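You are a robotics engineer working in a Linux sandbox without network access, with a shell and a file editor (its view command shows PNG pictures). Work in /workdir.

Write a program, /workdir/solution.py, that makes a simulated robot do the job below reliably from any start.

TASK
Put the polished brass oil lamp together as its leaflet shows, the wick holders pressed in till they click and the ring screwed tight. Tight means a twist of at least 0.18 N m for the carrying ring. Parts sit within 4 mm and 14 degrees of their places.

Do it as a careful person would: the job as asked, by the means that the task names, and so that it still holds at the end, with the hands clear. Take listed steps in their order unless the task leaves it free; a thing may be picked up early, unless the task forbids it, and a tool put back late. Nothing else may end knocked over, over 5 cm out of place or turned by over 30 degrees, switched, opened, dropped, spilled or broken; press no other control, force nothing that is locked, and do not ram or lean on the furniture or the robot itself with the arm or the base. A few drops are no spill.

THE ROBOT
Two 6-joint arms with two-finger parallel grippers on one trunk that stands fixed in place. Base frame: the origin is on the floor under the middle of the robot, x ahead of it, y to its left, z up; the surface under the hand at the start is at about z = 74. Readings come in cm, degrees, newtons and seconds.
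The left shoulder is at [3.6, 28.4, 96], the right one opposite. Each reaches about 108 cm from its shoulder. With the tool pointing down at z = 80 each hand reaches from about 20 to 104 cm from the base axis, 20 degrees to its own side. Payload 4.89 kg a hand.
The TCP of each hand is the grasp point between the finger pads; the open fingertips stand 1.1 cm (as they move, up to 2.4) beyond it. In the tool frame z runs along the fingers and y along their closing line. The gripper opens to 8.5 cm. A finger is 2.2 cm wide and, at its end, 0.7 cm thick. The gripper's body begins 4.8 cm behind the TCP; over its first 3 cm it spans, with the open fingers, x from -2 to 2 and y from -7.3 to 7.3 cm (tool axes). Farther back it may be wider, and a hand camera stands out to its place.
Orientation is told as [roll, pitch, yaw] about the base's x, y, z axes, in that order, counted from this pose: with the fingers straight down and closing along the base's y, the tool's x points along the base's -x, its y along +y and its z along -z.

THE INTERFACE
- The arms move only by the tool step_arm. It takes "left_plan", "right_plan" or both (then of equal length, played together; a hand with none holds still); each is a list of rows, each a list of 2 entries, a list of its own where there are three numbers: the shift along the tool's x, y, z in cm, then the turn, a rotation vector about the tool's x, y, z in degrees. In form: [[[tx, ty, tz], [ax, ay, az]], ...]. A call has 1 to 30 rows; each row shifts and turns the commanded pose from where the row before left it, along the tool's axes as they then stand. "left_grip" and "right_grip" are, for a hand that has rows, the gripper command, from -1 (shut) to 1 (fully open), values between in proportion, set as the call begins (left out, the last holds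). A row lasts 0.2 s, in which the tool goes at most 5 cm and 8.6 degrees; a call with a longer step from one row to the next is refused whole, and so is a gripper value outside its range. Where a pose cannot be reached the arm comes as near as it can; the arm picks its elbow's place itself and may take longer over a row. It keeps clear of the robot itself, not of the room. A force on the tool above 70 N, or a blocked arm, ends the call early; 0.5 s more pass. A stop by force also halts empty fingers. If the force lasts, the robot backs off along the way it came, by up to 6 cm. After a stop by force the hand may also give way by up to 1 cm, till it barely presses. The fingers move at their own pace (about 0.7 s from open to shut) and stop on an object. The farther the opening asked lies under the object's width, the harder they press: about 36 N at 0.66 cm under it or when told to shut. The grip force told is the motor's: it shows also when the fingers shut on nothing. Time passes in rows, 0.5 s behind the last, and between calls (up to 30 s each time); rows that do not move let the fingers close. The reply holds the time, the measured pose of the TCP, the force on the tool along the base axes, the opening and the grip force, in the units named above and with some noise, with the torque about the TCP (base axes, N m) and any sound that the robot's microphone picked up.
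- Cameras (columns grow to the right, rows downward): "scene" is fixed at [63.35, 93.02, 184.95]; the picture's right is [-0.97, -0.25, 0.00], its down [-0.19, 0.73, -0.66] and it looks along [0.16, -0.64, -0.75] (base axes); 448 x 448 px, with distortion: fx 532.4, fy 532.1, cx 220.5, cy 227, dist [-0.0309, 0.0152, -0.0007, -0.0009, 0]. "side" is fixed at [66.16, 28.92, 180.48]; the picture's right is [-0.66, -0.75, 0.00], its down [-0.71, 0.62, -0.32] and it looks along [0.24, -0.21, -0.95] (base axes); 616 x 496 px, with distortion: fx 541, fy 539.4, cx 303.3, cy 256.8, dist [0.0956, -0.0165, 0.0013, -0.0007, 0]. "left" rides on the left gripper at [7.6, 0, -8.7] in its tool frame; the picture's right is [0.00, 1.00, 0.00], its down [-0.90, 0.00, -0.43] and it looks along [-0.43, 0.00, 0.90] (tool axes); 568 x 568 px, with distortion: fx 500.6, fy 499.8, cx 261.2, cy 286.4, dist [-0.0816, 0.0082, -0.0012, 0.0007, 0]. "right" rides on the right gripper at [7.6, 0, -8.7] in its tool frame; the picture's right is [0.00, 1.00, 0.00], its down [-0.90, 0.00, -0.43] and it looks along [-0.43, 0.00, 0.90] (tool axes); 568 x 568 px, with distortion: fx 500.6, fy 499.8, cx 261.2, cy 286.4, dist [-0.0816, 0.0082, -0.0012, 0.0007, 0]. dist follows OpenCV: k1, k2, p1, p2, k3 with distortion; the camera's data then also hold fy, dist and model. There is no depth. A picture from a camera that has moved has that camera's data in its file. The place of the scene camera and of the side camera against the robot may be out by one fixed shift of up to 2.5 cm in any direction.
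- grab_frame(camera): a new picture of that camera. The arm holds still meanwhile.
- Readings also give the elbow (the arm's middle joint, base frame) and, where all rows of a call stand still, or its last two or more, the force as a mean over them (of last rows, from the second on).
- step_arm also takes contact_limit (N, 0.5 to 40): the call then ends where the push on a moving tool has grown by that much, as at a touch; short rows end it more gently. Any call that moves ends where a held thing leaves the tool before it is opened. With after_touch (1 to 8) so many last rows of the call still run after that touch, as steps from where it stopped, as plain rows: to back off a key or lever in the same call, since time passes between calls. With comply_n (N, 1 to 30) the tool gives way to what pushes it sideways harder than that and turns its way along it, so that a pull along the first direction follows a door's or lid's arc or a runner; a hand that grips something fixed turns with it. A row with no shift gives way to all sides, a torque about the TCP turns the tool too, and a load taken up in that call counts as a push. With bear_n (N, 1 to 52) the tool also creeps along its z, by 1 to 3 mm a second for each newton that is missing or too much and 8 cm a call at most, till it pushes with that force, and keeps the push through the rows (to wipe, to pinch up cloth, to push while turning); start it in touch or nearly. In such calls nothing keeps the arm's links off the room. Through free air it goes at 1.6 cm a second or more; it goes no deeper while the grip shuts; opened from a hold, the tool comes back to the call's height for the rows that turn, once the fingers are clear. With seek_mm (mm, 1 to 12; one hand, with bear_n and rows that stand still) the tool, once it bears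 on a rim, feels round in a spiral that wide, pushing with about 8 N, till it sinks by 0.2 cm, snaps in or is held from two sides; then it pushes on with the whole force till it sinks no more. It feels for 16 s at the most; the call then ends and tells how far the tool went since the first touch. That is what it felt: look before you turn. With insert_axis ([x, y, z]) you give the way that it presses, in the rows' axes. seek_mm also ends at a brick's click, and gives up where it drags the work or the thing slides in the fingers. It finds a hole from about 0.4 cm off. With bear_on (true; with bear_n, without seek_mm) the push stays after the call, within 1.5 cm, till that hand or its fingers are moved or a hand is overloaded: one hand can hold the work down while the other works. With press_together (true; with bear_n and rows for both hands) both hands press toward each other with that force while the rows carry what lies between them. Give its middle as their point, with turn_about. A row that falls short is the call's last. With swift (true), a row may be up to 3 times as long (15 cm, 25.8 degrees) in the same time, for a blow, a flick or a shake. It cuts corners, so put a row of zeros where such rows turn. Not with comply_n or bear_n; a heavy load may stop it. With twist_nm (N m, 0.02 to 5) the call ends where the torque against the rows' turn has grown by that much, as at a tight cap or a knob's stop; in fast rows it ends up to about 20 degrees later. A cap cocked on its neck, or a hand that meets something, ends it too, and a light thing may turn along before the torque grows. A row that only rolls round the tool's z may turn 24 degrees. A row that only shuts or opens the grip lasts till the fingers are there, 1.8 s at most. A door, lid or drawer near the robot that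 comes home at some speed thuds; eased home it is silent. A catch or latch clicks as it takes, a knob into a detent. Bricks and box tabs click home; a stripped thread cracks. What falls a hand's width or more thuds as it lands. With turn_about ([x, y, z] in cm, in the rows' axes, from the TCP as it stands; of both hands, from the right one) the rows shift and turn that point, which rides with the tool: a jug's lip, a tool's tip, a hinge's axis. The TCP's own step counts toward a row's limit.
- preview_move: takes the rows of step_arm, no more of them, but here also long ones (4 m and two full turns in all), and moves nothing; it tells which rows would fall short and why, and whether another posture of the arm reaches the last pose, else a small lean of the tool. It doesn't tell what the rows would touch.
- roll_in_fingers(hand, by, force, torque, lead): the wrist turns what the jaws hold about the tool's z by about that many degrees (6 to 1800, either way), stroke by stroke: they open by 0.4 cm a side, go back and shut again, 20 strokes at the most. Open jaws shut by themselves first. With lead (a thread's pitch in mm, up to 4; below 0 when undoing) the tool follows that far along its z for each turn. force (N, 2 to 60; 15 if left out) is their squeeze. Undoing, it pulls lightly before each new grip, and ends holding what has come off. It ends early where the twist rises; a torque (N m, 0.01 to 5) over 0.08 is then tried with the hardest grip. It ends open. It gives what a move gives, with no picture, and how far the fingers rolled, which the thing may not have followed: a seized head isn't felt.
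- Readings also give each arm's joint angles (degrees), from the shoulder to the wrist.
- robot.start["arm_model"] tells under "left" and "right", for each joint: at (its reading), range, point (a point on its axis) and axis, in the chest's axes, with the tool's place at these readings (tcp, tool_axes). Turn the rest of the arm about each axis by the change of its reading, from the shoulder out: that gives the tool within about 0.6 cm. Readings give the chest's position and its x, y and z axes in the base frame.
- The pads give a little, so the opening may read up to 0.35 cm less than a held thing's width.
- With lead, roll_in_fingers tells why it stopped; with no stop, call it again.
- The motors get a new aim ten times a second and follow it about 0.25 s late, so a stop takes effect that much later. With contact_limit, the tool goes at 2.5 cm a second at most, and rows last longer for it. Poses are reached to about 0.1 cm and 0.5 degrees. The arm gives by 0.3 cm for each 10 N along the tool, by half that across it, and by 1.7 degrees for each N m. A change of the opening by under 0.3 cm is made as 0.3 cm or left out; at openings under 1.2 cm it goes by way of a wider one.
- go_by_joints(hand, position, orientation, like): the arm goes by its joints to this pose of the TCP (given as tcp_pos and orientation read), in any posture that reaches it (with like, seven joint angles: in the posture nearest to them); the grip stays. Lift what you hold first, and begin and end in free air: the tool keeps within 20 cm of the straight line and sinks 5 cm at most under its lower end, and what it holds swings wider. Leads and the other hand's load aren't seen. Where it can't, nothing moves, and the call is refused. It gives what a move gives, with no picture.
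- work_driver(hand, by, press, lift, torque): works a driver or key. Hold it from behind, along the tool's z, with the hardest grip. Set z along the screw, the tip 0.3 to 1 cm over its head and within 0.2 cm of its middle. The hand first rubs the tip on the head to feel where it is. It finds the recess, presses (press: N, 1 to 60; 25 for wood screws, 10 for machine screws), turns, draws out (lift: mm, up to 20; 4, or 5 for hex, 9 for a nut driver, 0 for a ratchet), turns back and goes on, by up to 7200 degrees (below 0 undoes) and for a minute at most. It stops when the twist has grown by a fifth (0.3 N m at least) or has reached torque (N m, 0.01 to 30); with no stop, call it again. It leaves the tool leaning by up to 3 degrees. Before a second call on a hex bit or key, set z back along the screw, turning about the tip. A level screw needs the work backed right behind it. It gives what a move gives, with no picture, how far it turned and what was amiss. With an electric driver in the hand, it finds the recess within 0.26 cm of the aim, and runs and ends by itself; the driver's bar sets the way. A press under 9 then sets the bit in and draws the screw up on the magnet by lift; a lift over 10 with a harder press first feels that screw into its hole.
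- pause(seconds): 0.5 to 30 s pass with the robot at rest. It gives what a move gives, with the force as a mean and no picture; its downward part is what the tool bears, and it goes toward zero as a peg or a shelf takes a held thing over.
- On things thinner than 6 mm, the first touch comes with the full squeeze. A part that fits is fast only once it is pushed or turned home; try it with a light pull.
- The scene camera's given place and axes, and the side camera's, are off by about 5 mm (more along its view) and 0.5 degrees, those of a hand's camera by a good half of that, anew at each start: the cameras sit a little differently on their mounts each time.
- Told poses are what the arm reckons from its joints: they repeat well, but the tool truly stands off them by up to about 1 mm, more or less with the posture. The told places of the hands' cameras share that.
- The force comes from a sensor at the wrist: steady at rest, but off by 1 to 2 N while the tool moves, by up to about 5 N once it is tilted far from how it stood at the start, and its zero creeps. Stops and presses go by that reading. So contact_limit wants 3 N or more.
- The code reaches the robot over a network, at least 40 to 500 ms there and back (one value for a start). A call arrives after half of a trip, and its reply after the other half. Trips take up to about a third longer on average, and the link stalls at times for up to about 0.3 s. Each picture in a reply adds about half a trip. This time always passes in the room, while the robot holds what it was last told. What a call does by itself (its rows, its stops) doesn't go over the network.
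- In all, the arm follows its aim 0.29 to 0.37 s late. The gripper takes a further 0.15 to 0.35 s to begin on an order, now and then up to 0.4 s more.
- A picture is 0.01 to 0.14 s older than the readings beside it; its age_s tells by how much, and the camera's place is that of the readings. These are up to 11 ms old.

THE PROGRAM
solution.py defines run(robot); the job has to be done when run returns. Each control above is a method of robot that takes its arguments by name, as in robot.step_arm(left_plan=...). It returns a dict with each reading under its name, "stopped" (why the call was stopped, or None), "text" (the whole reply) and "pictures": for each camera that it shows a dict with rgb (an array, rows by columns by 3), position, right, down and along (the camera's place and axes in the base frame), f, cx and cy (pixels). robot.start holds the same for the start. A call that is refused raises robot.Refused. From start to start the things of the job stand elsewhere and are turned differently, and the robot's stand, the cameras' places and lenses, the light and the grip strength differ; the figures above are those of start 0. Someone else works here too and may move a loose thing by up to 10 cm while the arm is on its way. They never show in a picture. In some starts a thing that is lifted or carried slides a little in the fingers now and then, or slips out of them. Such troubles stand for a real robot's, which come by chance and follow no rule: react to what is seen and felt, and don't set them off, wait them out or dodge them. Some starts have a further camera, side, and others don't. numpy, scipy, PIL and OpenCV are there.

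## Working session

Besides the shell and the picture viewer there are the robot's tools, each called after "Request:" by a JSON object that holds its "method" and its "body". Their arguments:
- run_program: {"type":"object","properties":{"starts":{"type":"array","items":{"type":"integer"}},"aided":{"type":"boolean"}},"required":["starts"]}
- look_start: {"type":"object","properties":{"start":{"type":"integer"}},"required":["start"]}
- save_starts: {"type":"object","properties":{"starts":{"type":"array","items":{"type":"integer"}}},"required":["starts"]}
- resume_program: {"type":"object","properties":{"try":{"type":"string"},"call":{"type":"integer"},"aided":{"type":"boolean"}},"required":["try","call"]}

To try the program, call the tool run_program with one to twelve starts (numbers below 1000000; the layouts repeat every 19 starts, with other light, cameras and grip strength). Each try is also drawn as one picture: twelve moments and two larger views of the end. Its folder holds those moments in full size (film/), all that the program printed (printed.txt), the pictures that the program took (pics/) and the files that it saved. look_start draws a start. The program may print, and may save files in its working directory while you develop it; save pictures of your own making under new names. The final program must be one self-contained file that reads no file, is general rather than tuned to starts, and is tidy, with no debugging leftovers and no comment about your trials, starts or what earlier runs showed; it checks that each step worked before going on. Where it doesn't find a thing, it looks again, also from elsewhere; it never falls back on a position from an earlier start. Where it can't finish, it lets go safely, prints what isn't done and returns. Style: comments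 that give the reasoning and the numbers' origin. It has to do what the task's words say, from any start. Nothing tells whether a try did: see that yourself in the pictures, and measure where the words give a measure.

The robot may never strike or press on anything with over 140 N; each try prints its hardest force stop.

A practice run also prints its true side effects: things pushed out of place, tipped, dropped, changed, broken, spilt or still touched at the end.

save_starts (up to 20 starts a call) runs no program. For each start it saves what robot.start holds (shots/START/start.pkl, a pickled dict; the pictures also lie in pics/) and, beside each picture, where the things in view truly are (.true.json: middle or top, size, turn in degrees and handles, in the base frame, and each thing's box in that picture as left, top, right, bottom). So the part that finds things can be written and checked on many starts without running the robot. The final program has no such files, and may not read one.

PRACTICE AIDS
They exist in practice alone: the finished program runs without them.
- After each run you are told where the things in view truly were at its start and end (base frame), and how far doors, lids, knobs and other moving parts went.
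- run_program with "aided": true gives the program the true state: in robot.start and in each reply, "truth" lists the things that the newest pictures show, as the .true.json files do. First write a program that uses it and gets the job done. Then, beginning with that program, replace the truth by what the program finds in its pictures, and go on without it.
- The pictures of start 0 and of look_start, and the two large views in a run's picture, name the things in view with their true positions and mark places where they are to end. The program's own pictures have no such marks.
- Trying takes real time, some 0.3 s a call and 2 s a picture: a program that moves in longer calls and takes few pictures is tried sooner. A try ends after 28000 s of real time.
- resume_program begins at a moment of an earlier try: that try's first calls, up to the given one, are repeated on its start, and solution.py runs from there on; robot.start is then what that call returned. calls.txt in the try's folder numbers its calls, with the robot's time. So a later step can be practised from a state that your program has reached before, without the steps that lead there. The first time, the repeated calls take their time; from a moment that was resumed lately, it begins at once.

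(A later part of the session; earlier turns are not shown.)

```bash
cd /workdir/dev; cat m6_arms.py m7_plan.py
```

```text
# ------------------------------------------------------------------ moving

class Trouble(Exception):
    """A step did not go as planned; it is safe to look again and retry."""


class Short(Trouble):
    """The robot itself kept a hand from its goal."""


class Lost(Exception):
    """The job can't be finished."""


class Arms:
    """The robot's controls, in poses of the base frame."""

    def __init__(self, robot):
        self.robot, self.reply = robot, robot.start
        self.heard, self.unloaded = '', {}

    def call(self, control, **arguments):
        try:
            reply = getattr(self.robot, control)(**arguments)
        except self.robot.Refused as refusal:
            raise Trouble(f'{control} was refused: {refusal}')
        if 'left_tcp_pos' in reply:
            self.reply = reply
        self.heard += ' '.join(line for line in reply['text'].splitlines() if line.startswith('heard'))
        return reply

    def tool(self, hand):
        R = Rotation.from_euler('xyz', self.reply[hand + '_orientation'], degrees=True).as_matrix()
        return pose(self.reply[hand + '_tcp_pos'], R @ DOWN)

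    def joints(self, hand):
        return np.delete(vec(*self.reply[hand + '_joint angles']), 2)     # the third of seven is a dummy

    def opening(self, hand):
        return self.reply[hand + '_opening']

    def force(self, hand):
        return vec(*self.reply.get(hand + '_mean force', self.reply[hand + '_force']))

    def tare(self, hand):
        """Notes the force reading in free air: its zero creeps, and shifts with the tool's tilt."""
        self.unloaded[hand] = self.force(hand)

    def load(self, hand):
        return self.force(hand) - self.unloaded[hand]

    def rows(self, hand, rows, opening=None, **options):
        if opening is not None:
            options[hand + '_grip'] = float(np.clip(2 * opening / FULL_OPEN - 1, -1, 1))
        return self.call('step_arm', **{hand + '_plan': rows}, **options)['stopped']

    def hold_still(self, hand, count=2, opening=None, **options):
        return self.rows(hand, [[[0, 0, 0], [0, 0, 0]]] * count, opening, **options)

    def grip(self, hand, opening):
        self.hold_still(hand, 1, opening)
        # The gripper may begin late, so wait until it has come to rest.
        for _ in range(4):
            before = self.opening(hand)
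            if opening > 0 and abs(before - opening) < 0.12:
                break
            self.hold_still(hand, 1)
            if abs(self.opening(hand) - before) < 0.03:
                break
        return self.opening(hand)

    def follow(self, hand, poses, step=3.5, swing=7.5, opening=None, **options):
        """Straight stretches through the poses, at most step cm and swing degrees a row.
        Tells why it was stopped, or None."""
        rows, at = [], self.tool(hand)
        for goal in poses:
            way = max(norm(goal[:3, 3] - at[:3, 3]) / step, norm(rotvec(at[:3, :3].T @ goal[:3, :3])) / swing)
            count = max(1, int(np.ceil(way)))
            marks = [blend(at, goal, n / count) for n in range(count + 1)]
            for a, b in zip(marks, marks[1:]):
                move = inverse(a) @ b
                rows.append([move[:3, 3].tolist(), rotvec(move[:3, :3]).tolist()])
            at = goal
        for first in range(0, len(rows), 30):
            stopped = self.rows(hand, rows[first:first + 30], opening, **options)
            if stopped:
                return stopped
        return None

    def go(self, hand, poses, **options):
        """Like follow, for moves that must neither touch nor lose anything."""
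        # Rows count from the commanded pose. If something had held the tool off that, the first try ends short.
        for way in (poses, poses[-1:]):
            stopped = self.follow(hand, way, **options)
            short = norm(self.tool(hand)[:3, 3] - poses[-1][:3, 3])
            if stopped or short > 3:
                break
            if short < 1:
                return
        raise Trouble(stopped) if stopped else Short(f'the {hand} hand fell short of its goal')

    def rise(self, hand, by, step=1.5):
        self.go(hand, [shifted(self.tool(hand), by * Z)], step=step)

    def relieve(self, hand, force):
        """Shifts the aim of a tool that is in touch so that the force on it falls by about so much.
        The outstretched arm was measured to give 0.045 cm a newton upward and 0.02 sideways."""
        give = (vec(0.018, 0.018, 0.045) * force) @ self.tool(hand)[:3, :3]
        self.rows(hand, [[(give / 2).tolist(), [0, 0, 0]]] * 2 + [[[0, 0, 0], [0, 0, 0]]] * 2)

    def settle(self, hand, goal, within=0.05):
        """Brings the tool close to a pose in free air. The joints stick on tiny steps, so each
        correction is a hop that comes down from the same side."""
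        for _ in range(4):
            error = inverse(goal) @ self.tool(hand)
            if norm((goal[:3, :3] @ error[:3, 3])[:2]) < within and norm(error[:3, 3]) < 0.25 \
                    and norm(rotvec(error[:3, :3])) < 0.6:
                break
            if self.follow(hand, [shifted(goal, vec(-0.25, 0.35, 0.5)), goal], step=0.35, contact_limit=6):
                break

    def picture(self, hand, mount):
        return View(self.call('grab_frame', camera=hand)['pictures'][hand], hand, mount,
                    {h: self.tool(h) for h in HANDS}, {h: self.opening(h) for h in HANDS})


def joint_way(hand, q0, q1):
    """Tool poses, at most a row apart, on the straight line between two sets of joint angles."""
    fine = [arm_pose(hand, q)[0] for q in np.linspace(q0, q1, 9)]
    way = max(max(norm(b[:3, 3] - a[:3, 3]) / 3.4, norm(rotvec(a[:3, :3].T @ b[:3, :3])) / 7.3)
              for a, b in zip(fine, fine[1:]))
    return [arm_pose(hand, q)[0] for q in np.linspace(q0, q1, int(np.ceil(8 * way)) + 1)[1:]]


def find_way(room, hand, start, q_start, goal, opening, load=None):
    """Poses from start to goal, or None: up, across and down again, as low as leaves good room.
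    Going across by the joints keeps every pose in reach and turns the wrist the right way round."""
    base = SHOULDER * (1, SIDE[hand], 0)

    def raised(T, level):
        """T lifted to the level, and drawn toward the arm's base as far as its reach needs."""
        inward = unit((base - T[:3, 3]) * (1, 1, 0))
        for back in range(0, 30, 2):
            higher = shifted(T, max(level - T[2, 3], 0) * Z + back * inward)
            if joints_for(hand, higher) is not None:
                return higher
        return T

    def line(A, B):
        count = int(np.ceil(norm(B[:3, 3] - A[:3, 3]) / 3.0))
        return [blend(A, B, n / count) for n in range(1, count + 1)]

    def finer(poses):
        return [T for A, B in zip(poses, poses[1:]) for T in (blend(A, B, 0.5), B)]

    def spare_at(T):
        # The hand may stand just beyond the drawn-in joint ranges, and has to get back from there.
        beyond = norm(T[:3, 3] - start[:3, 3]) < 2.5 and joints_for(hand, start) is None
        return min(room.spare(None if beyond else hand, T, opening, load), T[2, 3] - room.table - 2.6)

    def lack(poses):
        """How far a way falls short of the room wished for; infinite if it won't do. Near the two
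        ends there can't be more room than they have; farther off 1.8 cm is wished for."""
        worst = 0.0
        for T in finer(poses):
            spare = spare_at(T)
            wished = min(1.8, *[end - 0.1 + 0.15 * norm(T[:3, 3] - E[:3, 3]) for E, end in ends])
            if spare < np.clip(wished - 0.6, TOUCHING, 0.3):
                return np.inf
            worst = max(worst, wished - spare)
        return worst

    def roomiest(choices):
        """Of pairs (choice, way) the first that lacks nothing, else the one that lacks least; or None."""
        best = (np.inf, None)
        for choice, way in choices:
            best = min(best, (lack(way), choice), key=lambda pair: pair[0])
            if best[0] == 0:
                break
        return best[1]

    def step_out(T):
        """T itself, or a pose beside it if something overhangs it."""
        steps = [0 * X, -5 * T[:3, 2]] + [turn(Z, heading) @ (4, 0, 1) for heading in range(0, 360, 45)]
        outs = [shifted(T, step) for step in steps]
        out = roomiest((out, [T] + line(T, out) + line(out, raised(out, room.table + 21))) for out in outs)
        return T if out is None else out

    def ways(first, last):
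        for height in (0, 12, 16, 21, 26, 31, 37):
            up, over = raised(first, room.table + height), raised(last, room.table + height)
            q0, q1 = joints_for(hand, up), joints_for(hand, over)
            if q1 is not None:
                way = (line(start, first) + line(first, up) + joint_way(hand, q_start if q0 is None else q0, q1)
                       + line(over, last) + line(last, goal)) or [goal]
                yield way, [start] + way

    ends = [(T, max(spare_at(T), 0)) for T in (start, goal)]
    way = roomiest(ways(start, goal)) or roomiest(ways(step_out(start), step_out(goal)))
    # The arm cuts corners at speed, so a tight way is gone at half of it.
    return finer([start] + way) if way and lack([start] + way) > 0.3 else way


# ------------------------------------------------------------------ choosing grasps

class Place:
    """Somewhere to put a part: its pose on the host (None: in the base frame), the turn about the
    upright after which it fits again (0: any), and how deep it goes into or onto the host."""

    def __init__(self, host, local, spin, depth=0.0, screwed=False):
        self.host, self.local, self.spin, self.depth, self.screwed = host, local, spin, depth, screwed
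        self.cost = 0.0                        # of the carries that are left from here on

    def suits(self, grip, T, held):
        """Whether a part that rests at T may be brought here in this grip."""
        if self.screwed:
            # The wrist's last joint does the screwing, so the tool has to be in line with the thread.
            bite = fingertip(grip.width) - apply(held, grip.point)[2]
            return grip.cost == 0 and held[2, 2] < -0.999 and norm(held[:2, 3]) < 0.15 and bite > 0.8
        lean = angle_between((self.pose() @ inverse(held))[:3, 2], -Z)
        return lean < 100 and not (grip.rough and abs(self.pose()[2, 2] - T[2, 2]) > 0.05)

    def pose(self, angle=0):
        local = turned(self.local, turn(Z, angle), self.local[:3, 3])
        return self.host.T @ local if self.host else local


class Transfer:
    """One carry: the hand, its grip, the part's pose in the tool's axes, the opening on the way
    in and out, and the place with the part's turn on it."""

    def __init__(self, cost, hand, grip, held, opening, place, angle):
        self.cost, self.hand, self.grip, self.held, self.opening = cost, hand, grip, held, opening
        self.place, self.angle = place, angle

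    def is_like(self, hand, held):
        return hand == self.hand and abs(angle_between(held[:3, 2], Z) - angle_between(self.held[:3, 2], Z)) < 6


RISE = 5.0          # a hand comes straight down from this far over its grasp, and leaves that way


def strain(hand, T):
    """How awkward a pose is for the arm: it grows near the joints' limits; infinite out of reach."""
    q = joints_for(hand, T)
    if q is None:
        return np.inf
    margin = np.minimum(q - JOINT_LOW, JOINT_HIGH - q)
    return (np.maximum(1 - margin / 20, 0) ** 2).sum() + abs(q[5]) / 500 + abs(q[4] - 90) / 400


def grasps(kind, T, table):
    """Ways to take a part that rests at T: (cost, grip, tool poses that are all alike to the part).
    The fingers close along a line that is level, or nearly so on a part that leans on something."""
    upright = abs(T[2, 2]) > 0.999
    ways = []
    for grip in kind.grips:
        around = [turn(Z, angle) @ X for angle in range(0, 180, 15 if abs(T[2, 2]) > 0.7 else 180)]
        lines = [side * T[:3, :3] @ line for line in grip.lines or around for side in (1, -1)]
        lines = [line for line in lines if abs(line[2]) < (0.25 if grip.rough else 0.5)]
        point, tip = apply(T, grip.point), fingertip(grip.width)
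        corners = np.array([(x, y, tip) for x in (-1.1, 1.1) for y in (-grip.width / 2, grip.width / 2)])
        # Where on the pad the contact may lie: across it, and how far behind its tip.
        across, bite = (a.ravel() for a in np.meshgrid(np.linspace(-0.9, 0.9, 19), np.arange(0.2, 2.7, 0.04)))
        contacts = np.c_[across, 0 * across, tip - bite]
        costs = grip.cost + 0.3 / np.minimum(bite, 1.1 - np.abs(across)) + 0.1 * bite + 0.05 * np.abs(across)
        for alike in [lines] if upright and lines else [[line] for line in lines]:
            bank = 0 if upright or grip.rough else np.degrees(np.arcsin(alike[0][2]))
            for lean in range(-64, 65, 4):
                axes = [tool_axes(heading_of(line) - 90, lean, bank) for line in alike]
                pads = point + (corners - contacts[:, None]) @ axes[0].T
                fits = (apply(inverse(T), pads)[..., 2].min(1) >= grip.floor) & (pads[..., 2].min(1) >= table + 0.07)
                # Beside the best hold, some at the pads' rims for tight corners and a deep one for far places.
                for n in {np.where(some, costs, np.inf).argmin() for some in (
                        fits, *[fits & part for part in (bite < 0.5, bite > 2.5, across < -0.75, across > 0.75)])
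                        if some.any()}:
                    tools = [pose(point - R @ contacts[n], R) for R in axes]
                    ways.append((costs[n] + abs(lean) / 150 + abs(bank) / 40, grip, tools))
    return sorted(ways, key=lambda way: way[0])


def easiest(hand, tools, rise, width, opening, rooms):
    """Of these tool poses the one that suits the arm and leaves good room, shut and on the
    way up with the fingers open: its cost (infinite if there is none) and its number."""
    choice = (np.inf, 0)
    for cost, n in sorted((strain(hand, tool), n) for n, tool in enumerate(tools)):
        if cost >= choice[0]:
            break
        spare = rooms[-1].spare(hand, tools[n], width)
        for room in rooms:
            spare = min(spare, room.column(hand, tools[n], rise, opening)) if spare >= 0 else spare
        if spare >= 0:
            choice = min(choice, (cost + 0.6 * max(0.6 - spare, 0) + strain(hand, shifted(tools[n], rise * Z)) / 2, n))
    return choice


def easiest_take(hand, grip, tools, rooms):
    """Cost, tool pose and opening for one of these like grasps, as wide open as there is room; or None."""
    for slack in (2.2, 1.2, 0.7):
        opening = min(grip.width + slack, FULL_OPEN)
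        cost, n = easiest(hand, tools, RISE, grip.width, opening, rooms)
        if cost < np.inf:
            return cost + 0.6 / slack, tools[n], opening
    return None


def is_handy(kind, T, room):
    """Whether there is a fair choice of firm grasps for a part at T."""
    rooms = (Room(room.table, apply(T, kind.mesh.skin)), room)
    takes = (easiest_take(hand, grip, tools, rooms)
             for _, grip, tools in grasps(kind, T, room.table) if not grip.rough for hand in HANDS)
    return len(list(itertools.islice(filter(None, takes), 8))) == 8


def best_transfer(kind, T, places, room, failed=(), enough=0.6):
    """An easy single carry of a part from T to one of the places, or None. The room holds
    everything but the part. Grasps like those of failed carries count as harder."""
    rooms = (Room(room.table, apply(T, kind.mesh.skin)), room)
    best = None
    for cost, grip, tools in grasps(kind, T, room.table):
        if best and cost + enough + min(place.cost for place in places) >= best.cost:
            break
        suited = [place for place in places if place.suits(grip, T, inverse(tools[0]) @ T)]
        for hand in HANDS if suited else ():
            take = easiest_take(hand, grip, tools, rooms)
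            if not take:
                continue
            taking, tool, opening = take
            held = inverse(tool) @ T
            taking += cost + 0.7 * sum(other.is_like(hand, held) for other in failed)
            for place in suited:
                if not best or taking + place.cost < best.cost:
                    angles = range(0, 360, place.spin or 15)
                    putting, n = easiest(hand, [place.pose(angle) @ inverse(held) for angle in angles],
                                         place.depth + 1.5, grip.width, opening, (room,))
                    if taking + putting + place.cost < (best.cost if best else np.inf):
                        best = Transfer(taking + putting + place.cost, hand, grip, held, opening, place, angles[n])
    return best


def free_spots(room, radius, near, count=3):
    """Clear spots on the table where both hands work well, the roomiest and nearest first."""
    spots = np.array([(x, y, room.table) for x in range(68, 88, 2) for y in range(-34, 46, 2)], float)
    clear = cKDTree(room.points[:, :2]).query(spots[:, :2])[0] - radius
    merit = np.minimum(clear, 9) - 0.06 * norm(spots - near) - 0.08 * np.abs(spots[:, 1]) - 0.05 * spots[:, 0]
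    chosen = []
    for n in np.argsort(-merit):
        if clear[n] > 2.5 and len(chosen) < count and all(norm(spots[n] - spot) > 12 for spot in chosen):
            chosen.append(spots[n])
    return chosen


def stands_at(spot, kind):
    """The places in which a part can be left on this spot of the table."""
    for rest in kind.rests:
        spin = kind.spin if abs(rest[2, 2]) > 0.999 else 360
        for heading in range(0, spin or 1, 30):
            yield Place(None, pose(spot, turn(Z, heading)) @ rest, spin)


def best_rake(kind, T, room, middle):
    """A hand and the two ends of a stroke by which its shut fingers, just over the table, sweep a
    part that no grasp can take toward the open and the table's middle (an x); or None."""
    skin, centre = apply(T, kind.mesh.skin), apply(T, kind.mesh.middle)
    own, plan = Room(room.table, skin), cKDTree(room.points[:, :2])

    def merit(shift):
        """The room around the part and on the robot's side of it, less its distance from the middle."""
        corridor = (centre + shift - np.outer((0, 0, 4, 8), X))[:, :2]
        return np.minimum(plan.query(corridor)[0], 8).mean() - 0.3 * max(abs((centre + shift)[0] - middle) - 8, 0)

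    gap = min(room.tree.query(skin)[0].min(), 0.6) - 0.15
    shifts = [turn(Z, heading) @ X * length for heading in range(0, 360, 30) for length in (8, 5, 3)]
    shifts = [s for s in shifts if merit(s) > merit(0)
              and all(room.tree.query(skin + n / 4 * s)[0].min() > gap for n in range(1, 5))]
    tip = np.array([(x, y, fingertip(0)) for x in (-1.1, 1.1) for y in (-0.75, 0.75)])
    for shift, lean in itertools.product(sorted(shifts, key=merit, reverse=True), (0, 15, 30, 45, 60, 70)):
        way = unit(shift)
        off_line = np.abs((skin - centre) @ np.cross(Z, way))
        rear = centre + way * ((skin - centre) @ way)[off_line < 0.75].min()
        for heading, roll, hand in itertools.product(range(0, 360 if lean else 1, 15), range(0, 360, 30), HANDS):
            R = tool_axes(heading, lean) @ turn(Z, roll)
            # The fingers' edges push; their slanted backs would ride up on the part.
            if abs(R[:, 1] @ way) > 0.3:
                continue
            at_rear = pose(vec(*(rear - R @ tip.mean(0))[:2], room.table + 0.15 - (tip @ R[2]).min()), R)
            last = shifted(at_rear, shift - way)
            if room.spare(hand, last, 0) < 0:
                continue
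            firsts = (shifted(at_rear, -back * way) for back in (1.5, 2.2, 3, 4))
            first = next((F for F in firsts if own.column(None, F, RISE, 0) >= 0), None)
            if first is not None and all(room.spare(hand, blend(first, last, n / 6), 0) >= 0 for n in range(6)) \
                    and all(room.column(hand, end, RISE, 0) >= 0 for end in (first, last)):
                return hand, first, last
    return None


def detour(thing, goals, room, failed, count):
    """The first carry of a route to the goals on which the part is put down and taken anew
    so many times, or None."""
    kind = thing.kind
    for spot in free_spots(room, kind.mesh.radius, thing.middle):
        targets = goals
        for _ in range(count):
            stands = list(stands_at(spot, kind))
            for stand in stands:
                onward = targets and best_transfer(kind, stand.pose(), targets, room, enough=1.1)
                stand.cost = onward.cost if onward else np.inf
            targets = sorted((stand for stand in stands if stand.cost < np.inf), key=lambda stand: stand.cost)[:8]
        transfer = targets and best_transfer(kind, thing.T, targets, room, failed)
        if transfer:
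            return transfer
    return None
```

```bash
cd /workdir/dev; cat m8_bench.py
```

```text
# ------------------------------------------------------------------ the bench: knowing and moving

EVERYTHING = [FOOT, *STACK, WICK, WICK, WICK, WICK, SHADE, SHADE, BLOCK, RACK]
OTHER = {'left': 'right', 'right': 'left'}
PARK = {hand: pose((48, 52 * SIDE[hand], 106), DOWN) for hand in HANDS}      # off the table's near corners
ROD_TURNS = range(45, 135, 5)        # of the square rod's four like turns, those that let the shades go on unturned
CLEARING = {hand: pose((60, 20 * SIDE[hand], 104), DOWN) for hand in HANDS}  # where the wrist can turn freely


def aimed(point, heading, dip, away):
    """The tool pose whose camera looks at the point along this heading, dipping by so much, from so far."""
    R = tool_axes(heading, 90 - dip - 25.7)
    return pose(point - R @ apply(CAMERA, away * Z), R)


def on_rod(foot, kind):
    return Place(foot, pose((0, 0, SEAT[kind])), 0 if kind is RING else kind.spin, ROD_TIP - SEAT[kind], kind is RING)


def sockets(font):
    return [Place(font, pose((x, y, SOCKET_TOP - PEG)), 0, PEG) for x in (-SOCKET, SOCKET) for y in (-SOCKET, SOCKET)]


class Bench:
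    """What is known of the table, and the moves and looks that keep it up to date."""

    def __init__(self, robot):
        self.arms = Arms(robot)
        self.mounts = {hand: Mount() for hand in HANDS}
        self.table = 74.0                      # as the task tells it; the survey refines it
        self.things, self.lamp, self.leaflet = [], [], np.zeros((0, 3))
        self.last_seen = vec(78, 0, self.table)        # where a search begins

    def all(self, kind):
        return [thing for thing in self.things if thing.kind is kind]

    def loose(self):
        return [t for t in self.things if t.kind.grips and not t.hand and t not in self.lamp]

    def middle(self):
        """The x of the strip of table that lies well in from its near edge and well within reach."""
        return self.lamp[0].T[0, 3] - 3

    def missing(self):
        """The kinds that are not accounted for. At first the shades are sought in their rack."""
        kinds = list(EVERYTHING)
        for thing in self.things:
            kinds.remove(thing.kind)
        return [FULL_RACK if kind is RACK else kind for kind in kinds if kind is not SHADE or RACK not in kinds]

    def free_places(self, kind, hosts):
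        """The places for this kind on these things that no part takes up."""
        places = []
        for host in hosts:
            if host.kind is FOOT and kind in STACK[len(self.lamp) - 1:len(self.lamp)]:
                places += [on_rod(host, kind)]
            elif host.kind is FONT and kind is WICK:
                places += sockets(host)
            elif host.kind is BRACKET and kind is SHADE:
                places += [Place(host, pose((x, 0, SLOT_TOP - TAB), turn(Z, 90)), 180, TAB) for x in (-SLOT, SLOT)]
            elif host.kind is RACK and kind is SHADE:
                places += [Place(host, local, 180, TAB) for local in IN_RACK]
        return [p for p in places if all(t.hand or norm(t.T[:3, 3] - p.pose()[:3, 3]) > 1 for t in self.all(kind))]

    def adopt(self, things):
        for thing in things:
            self.things.append(thing)
            if thing.kind is FOOT:
                thing.T = pose(thing.T[:3, 3], turn(Z, 90 + wrap(heading_of(thing.T[:3, 0]), 90)))
                self.lamp = [thing]
            elif thing.kind is FULL_RACK:
                thing.kind = RACK
                self.things += [Thing(SHADE, place.pose(), place) for place in self.free_places(SHADE, [thing])]

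    def lose(self, thing):
        middle = apply(self.arms.tool(thing.hand), thing.middle) if thing.hand else thing.middle
        self.last_seen = vec(*middle[:2], self.table)
        self.things.remove(thing)
        thing.hand = None

    def held(self, hand):
        return next((thing for thing in self.things if thing.hand == hand), None)

    def room(self, without=(), more=()):
        return Room(self.table, np.vstack([np.zeros((1, 3)), self.leaflet, *more] + [
            apply(t.T, t.kind.mesh.skin) for t in self.things if not t.hand and t not in without]))

    def look(self, hand):
        return self.arms.picture(hand, self.mounts[hand])

    def travel(self, hand, goal, room, opening=None):
        """Takes a hand to a pose if there is a free way, and tells whether there was. The fingers keep still
        on the way, for things may pass between them: they get their new opening before it or after it."""
        arms, load = self.arms, self.held(hand)
        points = apply(load.T, load.kind.mesh.skin[::3]) if load else None
        width = round(arms.opening(hand), 1)
        # A hand that touches something leaves upward, the way that it came.
        for _ in range(2):
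            if room.spare(None, arms.tool(hand), width, points) < TOUCHING:
                arms.follow(hand, [shifted(arms.tool(hand), 1.5 * Z)], step=0.5, contact_limit=8)
        change = opening is not None and abs(opening - width) > 0.2
        first = change and all(room.spare(None, arms.tool(hand), between) > 0.3
                               for between in np.linspace(width, opening, 4).round(1))
        way = find_way(room, hand, arms.tool(hand), arms.joints(hand), goal, opening if first else width, points)
        if not way:
            return False
        if first:
            arms.grip(hand, opening)
        try:
            arms.go(hand, way)
        except Short:
            return False
        if change and not first:
            arms.grip(hand, opening)
        return True

    def room_for(self, hand, margin=3.0):
        """The room with the other arm in it."""
        return self.room(more=[shell(OTHER[hand], self.arms.joints(OTHER[hand]), margin)])

    def park(self, hand):
        there = norm((self.arms.tool(hand) - PARK[hand])[:3, 3]) < 2
        return there or self.travel(hand, PARK[hand], self.room_for(hand))

    def move(self, hand, goal, opening=None, down=0.0):
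        """Takes a hand to a pose by a free way. The other arm makes room if it is in the way of
        that pose or of the one so far down from it."""
        other = OTHER[hand]
        around = Room(0, shell(other, self.arms.joints(other), 3.0))
        if min(around.spare(hand, T, FULL_OPEN) for T in (goal, shifted(goal, -down * Z))) > 1:
            if self.travel(hand, goal, self.room_for(hand), opening):
                return
        if not (self.park(other) or (self.park(hand) and self.park(other))):
            raise Trouble(f'the {other} hand is in the way')
        room = self.room_for(hand)
        if not (self.travel(hand, goal, room, opening)
                or (self.travel(hand, CLEARING[hand], room) and self.travel(hand, goal, room, opening))):
            raise Trouble(f'no free way for the {hand} hand')

    def look_from(self, hand, poses, room):
        """A picture from the first of these poses that an empty hand can get to, or None."""
        for T in poses:
            if room.spare(hand, T, FULL_OPEN) > 1.5:
                if np.array_equal(T, self.arms.tool(hand)) or self.travel(hand, T, room, FULL_OPEN):
                    return self.look(hand)
        return None

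    def watch(self, point, worker, down):
        """A picture of the point from the idle hand, across the line of sight of the worker's own
        camera, which tells depth poorly. None if that hand finds no place."""
        arms, hand, tool = self.arms, OTHER[worker], self.arms.tool(worker)
        postures = [arms.joints(worker), joints_for(worker, shifted(tool, -down * Z))]
        room = self.room(more=[shell(worker, q, 4.0) for q in postures if q is not None])
        lamp = np.vstack([apply(t.T, t.kind.mesh.skin) for t in self.lamp])
        brass = cKDTree(lamp)
        solid = cKDTree(np.vstack([lamp, apply(tool, gripper_mesh(round(arms.opening(worker), 1), False).skin[::3])]))
        steps = np.arange(2.5, 15, 0.7)[:, None]
        own = heading_of(point - apply(tool, CAMERA[:3, 3]))
        now = arms.tool(hand)

        def cost(T):
            camera = T @ CAMERA
            local, sight = apply(inverse(camera), point), unit(point - camera[:3, 3])
            # Nothing should hide the point, and brass shows no outline against brass.
            hidden, backed = (tree.query(point + way * steps * sight, distance_upper_bound=1)[0].min() < 0.7
                              for tree, way in ((solid, -1), (brass, 1)))
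            return (abs(abs(wrap(heading_of(sight) - own, 180)) - 70) / 40 + norm(local) / 40 - sight[2] + 2 * hidden
                    + 0.8 * backed + strain(hand, T) + max(angle_between(local, Z) - 14, 0) - 0.4 * (T is now))

        options = [now] + [aimed(point, heading, dip, away) for heading in range(-150, 151, 15)
                           for dip in (15, 25, 40) for away in (30, 38, 46)]
        ranked = sorted(((cost(T), T) for T in options), key=lambda pair: pair[0])
        return self.look_from(hand, [T for value, T in ranked[:60] if value < 6], room)

    def glance(self, point, heading, dip=62):
        """A picture of the point from about this direction, by whichever empty hand can take it, or None."""
        arms = self.arms
        for hand in sorted((h for h in HANDS if not self.held(h)), key=lambda h: norm(arms.tool(h)[:3, 3] - point)):
            poses = [aimed(point, heading + aside, dip - flatter, away) for flatter in (0, 12) for away in (38, 46)
                     for aside in (0, 25, -25)]
            poses = [T for T in poses if strain(hand, T) < 1]
            view = self.look_from(hand, poses, self.room_for(hand, 4.0))
            if poses and not view and self.park(OTHER[hand]):
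                view = self.look_from(hand, poses, self.room_for(hand, 4.0))
            if view:
                return view
        return None

    def agreement(self, views):
        """The share of the lamp's outline that lies on edges in these pictures, and that of its worst part."""
        shares, counts = np.array([support(views, part, self.things) for part in self.lamp]).T
        return (shares @ counts + 20) / (counts.sum() + 40), shares[counts >= 60].min(initial=1)

    def find_lamp(self, views, far=False):
        """The foot is loose. If these pictures don't show the lamp where it was, seeks it close by or,
        in pictures from afar, up to 11 cm around. Tells whether it was found elsewhere."""
        overall, worst = self.agreement(views)
        if worst > 0.55:
            return False
        parts = {t: t.T for t in self.lamp + [t for t in self.things if t.place and t.place.host in self.lamp]}
        # Without the bracket the lamp is all but round, and its turn can't be told.
        swing = 15 * any(part.kind is BRACKET for part in parts)
        for widely in (False, True) if far else (False,):
            if widely:
                clues = [Clue(view, [t for t in self.things if t not in parts]) for view in views]
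                move = hunt(clues, self.lamp, self.lamp[0].middle, (11, 11, 0), (0, 0, 4 * swing))[0]
                for part in parts:
                    part.T = move @ part.T
            else:
                sweep(views, self.things, sliding(list(parts), 1.0, swing))
            fit(views, self.things, [sliding(list(parts), 0.3, 5)], (8, 5, 3, 2))
            print('  find_lamp', widely, round(overall, 2), round(worst, 2), np.round(self.agreement(views), 2), (self.lamp[0].T - parts[self.lamp[0]])[:3, 3], rotvec(self.lamp[0].T[:3, :3] @ parts[self.lamp[0]][:3, :3].T))
            if self.agreement(views)[0] > max(overall + 0.08, 0.65):
                return True
            for part, T in parts.items():
                part.T = T
        return False

    def seek_lamp(self):
        """Finds the lamp anew, in pictures from afar and from several sides."""
        views = []
        for heading in (0, 60, -60, 30, -30):
            views += filter(None, [self.glance(self.lamp[0].middle, heading, 50)])
            if len(views) > 2 and (self.find_lamp(views, far=True) or self.agreement(views)[0] > 0.6):
                if all(part.kind is not BRACKET for part in self.lamp):
                    find_turn(views, self.lamp[0], self.things, ROD_TURNS)
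                return
        raise Lost('the lamp is not seen where it stood')

    def is_seated(self, thing, view):
        """Whether the picture shows the part in its place, within 0.35 cm."""
        host = thing.place.host
        others = [t for t in self.things if t is not thing]
        # The camera takes the blame for what the host seems to be off.
        fixed = Play(self.lamp if host in self.lamp else [host], np.eye(4), 0, 0)
        fit([view], others + [thing], [wobble(view, 0.15), fixed], (6, 3))
        if thing.kind is RING:
            thing.T = thing.place.pose()
            find_turn([view], thing, others, range(0, 180, 4))
        copy = Thing(thing.kind, thing.T)
        play = Play([copy], thing.T, (0.04, 0.04, 0.2), (1.5, 1.5, 3 * bool(thing.kind.spin)))
        fit([view], others, [play], (6, 3, 2))
        share, count = support([view], copy, others)
        print('  seated', thing.kind.name, (copy.T - thing.T)[:3, 3], round(share, 2), count)
        return share > 0.55 and count >= 20 and norm((copy.T - thing.T)[:3, 3]) < 0.35

    def recognise(self, views):
        """Takes note of the missing things that the last of these pictures shows. A part that slipped may
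        have dropped into its place on the lamp, back into the rack, onto the table or onto something."""
        for kind in dict.fromkeys(self.missing()):
            for place in self.free_places(kind, self.lamp + self.all(RACK)):
                thing = Thing(kind, place.pose(), place)
                if kind in self.missing() and self.is_seated(thing, views[-1]):
                    self.things.append(thing)
        # It takes a second picture to tell whether a part lies flat on the table.
        for thing in detect(views[-1:], self.things, self.missing(), self.table):
            fit(views, self.things, [sliding([thing], 0.3, 3)], (4, 2))
            shares = [share for share, count in (support([view], thing, self.things) for view in views) if count >= 20]
            print('  detected', thing.kind.name, thing.middle, np.round(shares, 2))
            if len(shares) > 1 and min(shares) > 0.68:
                self.adopt([thing])
        for kind in dict.fromkeys(self.missing()) if len(views) > 1 else ():
            thing = kind.grips and detect_anyhow(views, self.things, kind, self.table, self.leaflet)
            if thing:
                print('  anyhow', kind.name, thing.middle, angle_between(thing.T[:3, 2], Z))
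                # On its thread or short of its click, a part stands a little high in its place.
                for place in self.free_places(kind, self.lamp) if thing.T[2, 2] > 0.97 else ():
                    if norm(thing.T[:3, 3] - place.pose()[:3, 3]) < (0.9 if place.screwed else 0.4):
                        thing.place = place
                self.things.append(thing)

    def forget_moved(self, view):
        """A part that falls can knock others aside. Gives up those that this picture doesn't show
        where they were, and gives their kinds."""
        moved = []
        for thing in self.loose():
            share, count = support([view], thing, self.things)
            if share < 0.3 and count >= 25 and not thing.place:
                print('  forgot', thing.kind.name, thing.middle, round(share, 2), count)
                self.things.remove(thing)
                moved.append(thing.kind)
        return moved

    def search(self, kinds):
        """Looks for what is missing until these kinds are found: from all sides where a part was
        last seen, then all over the table."""
        spots = [vec(x, y, self.table) for x in (70, 95) for y in range(-44, 67, 22)]
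        spots.sort(key=lambda spot: norm(spot - self.last_seen))
        looks = [(self.last_seen, heading, dip) for heading, dip in ((0, 62), (70, 62), (-70, 62), (-30, 40), (30, 40))]
        looks += [(spot, heading, 62) for spot in spots for heading in (-35, 35)]
        views = []
        for look in looks:
            if not set(kinds) & set(self.missing()):
                break
            view = self.glance(*look)
            if view:
                views, kinds = views[-2:] + [view], kinds + self.forget_moved(view)
                self.recognise(views)

    def notice(self, view):
        """Takes note of parts that were moved into this view. Tells whether there were any."""
        found = detect([view], self.things, [t.kind for t in self.loose()] + self.missing(), self.table)
        for new in found:
            stale = [t for t in self.loose() if t.kind is new.kind and looks_warm(view, t, self.things)[0] < 0.8]
            if stale and new.kind not in self.missing():
                self.things.remove(min(stale, key=lambda t: norm(t.middle - new.middle)))
            if new.kind in self.missing():
                self.adopt([new])
        return bool(found)

    def survey(self):
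        """Finds everything, and the errors of both cameras' mounts, from pictures taken high over the table."""
        views = []
        high = Room(self.table + 20, np.zeros((1, 3)))        # nothing that is unknown yet stands higher

        def visit(hand, T):
            while joints_for(hand, T) is None:
                T = shifted(T, -X)
            return self.travel(hand, T, high, FULL_OPEN)

        for hand, ys in (('left', (12, 33, 54)), ('right', (2, -17, -36))):
            if not visit(OTHER[hand], PARK[OTHER[hand]]):
                raise Lost(f'the {OTHER[hand]} hand is in the way')
            stops = [pose((x, y, self.table + 30), DOWN) for x, row in ((58, ys), (80, ys[::-1])) for y in row]
            # Views from three sides tell a shifted mount from shifted things.
            for heading, dip in ((-70, 39), (60, 39), (0, 84)):
                T = aimed(vec(78, 18 * SIDE[hand], self.table + 1), heading, dip, 38)
                stops.append(shifted(T, max(self.table + 27 - T[2, 3], 0) * Z))
            own = [self.look(hand) for T in stops if visit(hand, T)]
            if not own:
                raise Lost(f'the {hand} hand can not get over the table')
            balance(own)
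            views += own
        wanted = self.missing()
        large = detect(views, [], [kind for kind in wanted if kind.mesh.radius > 4], self.table)
        plays = [Play([mount], np.eye(4), 0.3, 0.3) for mount in self.mounts.values()]
        plays += [wobble(view) for view in views] + [sliding([thing], 1, 10) for thing in large]
        fit(views, large, plays, (14, 9, 5, 3))
        for foot in [thing for thing in large if thing.kind is FOOT]:
            find_turn(views, foot, large, ROD_TURNS)
        small = detect(views, large, [kind for kind in wanted if kind.mesh.radius <= 4], self.table)
        level = Play(large + small, np.eye(4), (0, 0, 0.1), 0)
        fit(views, large + small, plays + [sliding([thing], 1, 10) for thing in small] + [level], (4, 2, 2))
        self.table += level.frame[2, 3]
        self.leaflet = find_leaflet(views, self.table)
        self.adopt(large + small)
        self.search(self.missing())
        if not self.lamp:
            raise Lost('the lamp foot is nowhere to be seen')
```

```bash
cd /workdir/dev; sed -n 1,300p m9_job.py
```

```text
# ------------------------------------------------------------------ the job

TIGHT = 0.26        # N m: well over the 0.18 asked, and under the 0.4 or so that turns the foot on the table
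ORDER = (*STACK, WICK, SHADE)


class Job(Bench):
    """Takes the parts and fits them to the lamp."""

    def goals(self, kind):
        """Where the next part of this kind is to go. The far sockets come first, for a hand
        reaches them over the near ones."""
        places = self.free_places(kind, self.lamp)
        return [max(places, key=lambda place: place.pose()[0, 3])] if kind is WICK else places

    def shadowed(self):
        """A part that the lamp will have put out of reach when its turn comes, with a carry to a
        better spot; or None."""
        built = {kind: Thing(kind, self.lamp[0].T @ pose((0, 0, SEAT[kind]))) for kind in STACK}
        for thing in self.loose():
            earlier = [kind for kind in STACK if ORDER.index(kind) < ORDER.index(thing.kind)]
            room = self.room([thing] + [t for t in self.things if t.kind in earlier],
                             [apply(built[kind].T, kind.mesh.skin) for kind in earlier])
            if earlier and not thing.place and not is_handy(thing.kind, thing.T, room):
                goals = sockets(built[FONT]) if thing.kind is WICK else [on_rod(self.lamp[0], thing.kind)]
                plan = detour(thing, goals, self.room([thing]), (), 1)
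                if plan:
                    return thing, plan
        return None

    def make_ready(self):
        """Moves such parts out while only the foot stands in the way."""
        for _ in range(5):
            move = self.shadowed()
            if not move:
                break
            with contextlib.suppress(Trouble):
                self.carry(*move)

    def choose(self, kind, goals, failed):
        """The part of this kind that has the shortest route to a goal, and its first carry; or None."""
        rooms = {thing: self.room([thing]) for thing in self.loose() if thing.kind is kind}
        direct = [(thing, best_transfer(kind, thing.T, goals, room, failed)) for thing, room in rooms.items()]
        best = min((pair for pair in direct if pair[1]), key=lambda pair: pair[1].cost, default=None)
        # Over a cost of 4 the arm is near its limits, and it pays to put the part down on the way.
        for count in () if best and best[1].cost < 4 else (1,) if best else (1, 2):
            for thing, room in rooms.items():
                plan = detour(thing, goals, room, failed, count)
                if plan and (not best or plan.cost < best[1].cost + 0.5):
                    return thing, plan
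        return best

    def unblock(self, things):
        """A part that hems one of these in, and its carry to a clear spot; or None."""
        for thing, other in itertools.product(things, self.loose()):
            gap = norm(thing.middle - other.middle) - thing.kind.mesh.radius - other.kind.mesh.radius
            if other is not thing and not other.place and gap < 3:
                room = self.room([other])
                spots = free_spots(room, other.kind.mesh.radius, other.middle)
                stands = [stand for spot in spots for stand in stands_at(spot, other.kind)]
                plan = stands and best_transfer(other.kind, other.T, stands, room)
                if plan:
                    return other, plan
        return None

    def mount(self, kind):
        """Gets one part of this kind onto the lamp, with new tries after any trouble."""
        failed = []
        for _ in range(16):
            try:
                if self.advance(kind, failed):
                    return
            except Trouble as trouble:
                print(f'{kind.name}: {trouble}')
        raise Lost(f'the {kind.name} would not go on')

    def advance(self, kind, failed):
        """Does what is next for a part of this kind: a carry, or making it fast. Tells whether it is done."""
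        for hand in HANDS:
            self.empty(hand)
        if not any(t.kind is kind for t in self.loose()):
            self.search([kind])
        things = [t for t in self.loose() if t.kind is kind]
        if not things:
            raise Lost(f'the {kind.name} is nowhere to be seen')
        for thing in things:
            if thing.place and thing.place.host in self.lamp:
                return self.finish(thing)
        move = self.choose(kind, self.goals(kind), failed) or self.unblock(things)
        if not move:
            self.rake(things[0])
        elif not self.carry(*move):
            failed.append(move[1])
        return False

    def rake(self, thing):
        """Sweeps a part out of a tight corner or from afar with the fingertips. It has to be sought anew."""
        arms, stroke = self.arms, best_rake(thing.kind, thing.T, self.room([thing]), self.middle())
        try:
            if not stroke:
                raise Trouble('no hand can get at it')
            hand, first, last = stroke
            print('  RAKE', hand, thing.middle, first[:3, 3], last[:3, 3], first[:3, 2])
            self.move(hand, shifted(first, RISE * Z), 0, RISE)
            # A shade lies only 0.2 high, so the fingertips feel for the table and skim it.
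            arms.follow(hand, [shifted(first, -0.4 * Z)], step=0.2, contact_limit=4)
            high = arms.tool(hand)[2, 3] - first[2, 3]
            if high < 0.2:
                arms.follow(hand, [shifted(last, (high + 0.05) * Z)], step=0.3, contact_limit=8)
                thing.T = shifted(thing.T, (arms.tool(hand) - first)[:3, 3])
            arms.rise(hand, RISE)
        finally:
            self.lose(thing)

    def finish(self, thing):
        """Presses a wick holder home or screws the ring tight, and makes sure by sight that
        the part sits in its place."""
        fast, views = True, []
        hand = min(HANDS, key=lambda h: norm(self.arms.tool(h)[:3, 3] - thing.middle))
        try:
            if thing.kind is WICK:
                self.find_lamp([self.look(hand)])
                self.press(thing)
            elif thing.kind is RING:
                self.screw(thing)
        except Trouble as trouble:
            print(f'{thing.kind.name}: {trouble}')
            fast = False
        hand = min(HANDS, key=lambda h: norm(self.arms.tool(h)[:3, 3] - thing.middle))
        for heading in (None, -60, 60, 0):
            view = self.look(hand) if heading is None else self.glance(thing.middle, heading, 30)
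            if view:
                views.append(view)
                self.find_lamp(views, far=len(views) > 2)
                if self.is_seated(thing, view):
                    self.lamp += [thing] if fast else []
                    return fast
        print(f'{thing.kind.name}: it is not seen in its place')
        self.lose(thing)
        return False

    def inspect(self):
        """Looks the finished lamp over. The ring locks the stack, but a wick holder or a shade
        could have been knocked off since. Gives the kinds of those that are gone."""
        views = list(filter(None, [self.glance(self.lamp[0].middle + 4 * Z, heading, 35) for heading in (-35, 35)]))
        self.find_lamp(views, far=len(views) > 1)
        gone = []
        for part in self.lamp[1 + len(STACK):]:
            share, count = support(views, part, self.things)
            print('  inspect', part.kind.name, round(share, 2), count)
            if share < 0.25 and count >= 20:
                print(f'{part.kind.name}: it has left its place')
                self.lamp.remove(part)
                self.lose(part)
                gone.append(part.kind)
        return gone

    def carry(self, thing, plan):
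        """Takes a part and puts it in its next place. Tells whether that went as planned. If not,
        a part that is still held goes back, and one that is lost is sought."""
        origin = thing.place or Place(None, thing.T, 360)
        try:
            self.take(thing, plan)
            self.bring_in(thing, plan)
            self.put(thing, plan)
            return True
        except Trouble as trouble:
            print(f'{thing.kind.name}: {trouble}')
        finally:
            if thing.hand:
                # Fingers that have just lost a part are still closing.
                self.arms.grip(plan.hand, 0)
                with contextlib.suppress(Trouble):
                    if self.holds(plan):
                        self.put(thing, Transfer(0, plan.hand, plan.grip, thing.T, plan.opening, origin, 0))
                self.empty(plan.hand)
        self.search([thing.kind])
        return False

    def empty(self, hand):
        """Gives up the part that a hand had. If it is still there, it is lowered until something bears it."""
        arms, thing = self.arms, self.held(hand)
        if thing:
            if arms.grip(hand, 0) > 0.07:
                tool = arms.tool(hand)
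                arms.follow(hand, [shifted(tool, (self.table - tool[2, 3]) * Z)], step=0.5, contact_limit=5)
            self.lose(thing)
            arms.grip(hand, min(arms.opening(hand) + 1.5, FULL_OPEN))
            arms.rise(hand, 3)

    def withdraw(self, hand):
        self.empty(hand)
        if not self.park(hand):
            self.move(hand, PARK[hand])

    # -------------------------------------------------------------- taking

    def holds(self, plan):
        # Closed on nothing, the opening reads 0; a part that slid may be held where it is slimmer.
        return self.arms.opening(plan.hand) > min(0.35 * plan.grip.width, 0.5)

    def pad_axes(self, thing, grip):
        """Axes at a held part's grip: across the part, along the closing line and along the part."""
        across = unit(np.cross(Y, thing.T[:3, 2]) + 1e-3 * X)
        return pose(apply(thing.T, grip.point), np.c_[across, Y, np.cross(across, Y)])

    def in_hand_play(self, thing, grip):
        """The pads fix a part along their closing line; it can slide between them and swing about that line."""
        spin = 0 if not thing.kind.spin else 2.0 if thing.kind in (BRACKET, FONT) else 0.7
        return Play([thing], self.pad_axes(thing, grip), (0.12, 0.04, 0.12), (0.7, 2.5, spin))

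    def find_in_hand(self, thing, grip, views):
        """Allows for a slide in the fingers. Tells whether there was one."""
        before, (share, count) = thing.T, support(views, thing, self.things)
        down, matches = -views[0].tools[thing.hand][2, :3] * (1, 0, 1), []
        # A part may also swivel where it is held by a bulge, or slide on down until its top catches.
        # A match that far off needs more proof, and so does a short outline, which may fit by chance.
        slide, swivel = ((1.2, 0, 1.2), (0, 30, 0), 21), ((0.4, 0, 0.4), (24, 24, 0), 9)
        for drop, (shift, swing, steps), proof in ((0, slide, 0.1), (0, swivel, 0.25), (1.8, slide, 0.25),
                                                   (3.6, slide, 0.25)):
            thing.T, needed = shifted(before, drop * down), share + proof + 12 / max(count, 40)
            wide = Play([thing], self.pad_axes(thing, grip), shift, swing)
            if needed < 1 and (sweep(views, self.things, wide, steps) > 0.05 or drop):
                fit(views, self.things, [self.in_hand_play(thing, grip)], (5, 3, 2))
                new_share, new_count = support(views, thing, self.things)
                if new_share > needed and new_count > 0.5 * count:
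                    matches.append((new_share ** 2 * new_count, thing.T))
                    print('  swept', drop, (thing.T - before)[:3, 3], rotvec(thing.T[:3, :3] @ before[:3, :3].T), round(share, 2), count, round(new_share, 2), new_count)
        thing.T = max(matches, key=lambda match: match[0])[1] if matches else before
        if not matches and share < 0.25 and count >= 20:
            raise Trouble('it is not seen in the fingers')
        return bool(matches)

    def take(self, thing, plan):
        """Looks at the part from close by, grips it and lifts it."""
        arms, hand, grip = self.arms, plan.hand, plan.grip
        self.move(hand, shifted(thing.T @ inverse(plan.held), RISE * Z), plan.opening, RISE)
        view, before = self.look(hand), thing.middle
        swing = 3 if thing.kind.spin or thing.T[2, 2] < 0.9 else 0
        fit([view], self.things, [sliding([thing], 0.3, swing)], (10, 5, 3, 2))
        print('  seen', thing.kind.name, thing.middle - before, np.round(support([view], thing, self.things), 2))
        if support([view], thing, self.things)[0] < 0.65 or norm(thing.middle - before) > 0.7:
            self.lose(thing)
            raise Trouble('it is not where it was')
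        if self.notice(view):
            raise Trouble('something was moved near it')
        tool = thing.T @ inverse(plan.held)
        stopped = arms.follow(hand, [shifted(tool, (RISE - 1) * Z), shifted(tool, 0.8 * Z)], step=1.5, contact_limit=6)
        if not stopped:
            arms.settle(hand, shifted(tool, 0.8 * Z), 0.08)
            arms.follow(hand, [tool], step=0.2, contact_limit=5)
        print('  down', stopped, (arms.tool(hand) - tool)[:3, 3])
        reached = norm((arms.tool(hand) - tool)[:3, 3]) < 0.25
        allowed = 0.55 * grip.width if grip.rough or grip.width < 0.7 else 0.4
        if not reached or abs(arms.grip(hand, 0) - grip.width) > allowed:
            arms.grip(hand, plan.opening)
            arms.rise(hand, RISE)
            if not thing.place:
                self.lose(thing)
            raise Trouble('the fingers missed it' if reached else 'the fingers met something')
        held = inverse(arms.tool(hand)) @ thing.T
        thing.T, thing.hand, thing.place = shifted(held, -apply(held, grip.point)[1] * Y), hand, None
        arms.rise(hand, RISE, 1.2)
        view = self.look(hand)
        fit([view], self.things, [self.in_hand_play(thing, grip)], (6, 3, 2))
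        self.find_in_hand(thing, grip, [view])
        print('  held', arms.opening(hand), apply(inverse(held) @ thing.T, grip.point) - grip.point, rotvec((inverse(held) @ thing.T)[:3, :3]), support([view], thing, self.things))

    def bring_in(self, thing, plan):
        """Carries a part low toward the table's middle before it is lifted high and turned. What falls
        from 20 cm can bounce and roll 10 cm and more, over the edge or out of reach."""
        hand, now = plan.hand, self.arms.tool(plan.hand)
        inward = np.clip(now[0, 3], self.middle() - 5, self.middle() + 7) - now[0, 3]
        if plan.place.host and abs(inward) > 3:
            room, load = self.room_for(hand), apply(thing.T, thing.kind.mesh.skin[::3])
            for aside in (0, 5, -5, 10, -10, 15, -15):
                T = shifted(now, vec(inward, aside, 0))
                if strain(hand, T) < 1 and all(room.spare(hand, blend(now, T, n / 6), plan.grip.width, load) > n / 4
                                               for n in range(1, 7)):
                    self.arms.go(hand, [T], step=2.5)
                    break

    # -------------------------------------------------------------- putting

    def seat(self, thing, plan, height=0.0):
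        """The tool's pose with the held part so high over its place."""
        return shifted(plan.place.pose(plan.angle), height * Z) @ inverse(thing.T)

    def host_plays(self, place):
        if place.host in self.lamp:
            # The foot is loose; bracket and font can also turn a little on the square rod.
            return [Play(self.lamp, self.lamp[0].T, (0.15, 0.15, 0.04), (0.1, 0.1, 1.5))] + [
                sliding([part], 0.03, 2) for part in self.lamp[1:] if part is place.host]
        return [Play([place.host], pose(place.pose()[:3, 3]), (0.15, 0.15, 0.04), (0, 0, 0.2))] if place.host else []

    def line_up(self, thing, plan, height):
        """Brings the held part over its place, at this height over its seat, by both hands' cameras."""
        arms, hand, place = self.arms, plan.hand, plan.place
        for _ in range(5):
            before = self.seat(thing, plan, height)
```

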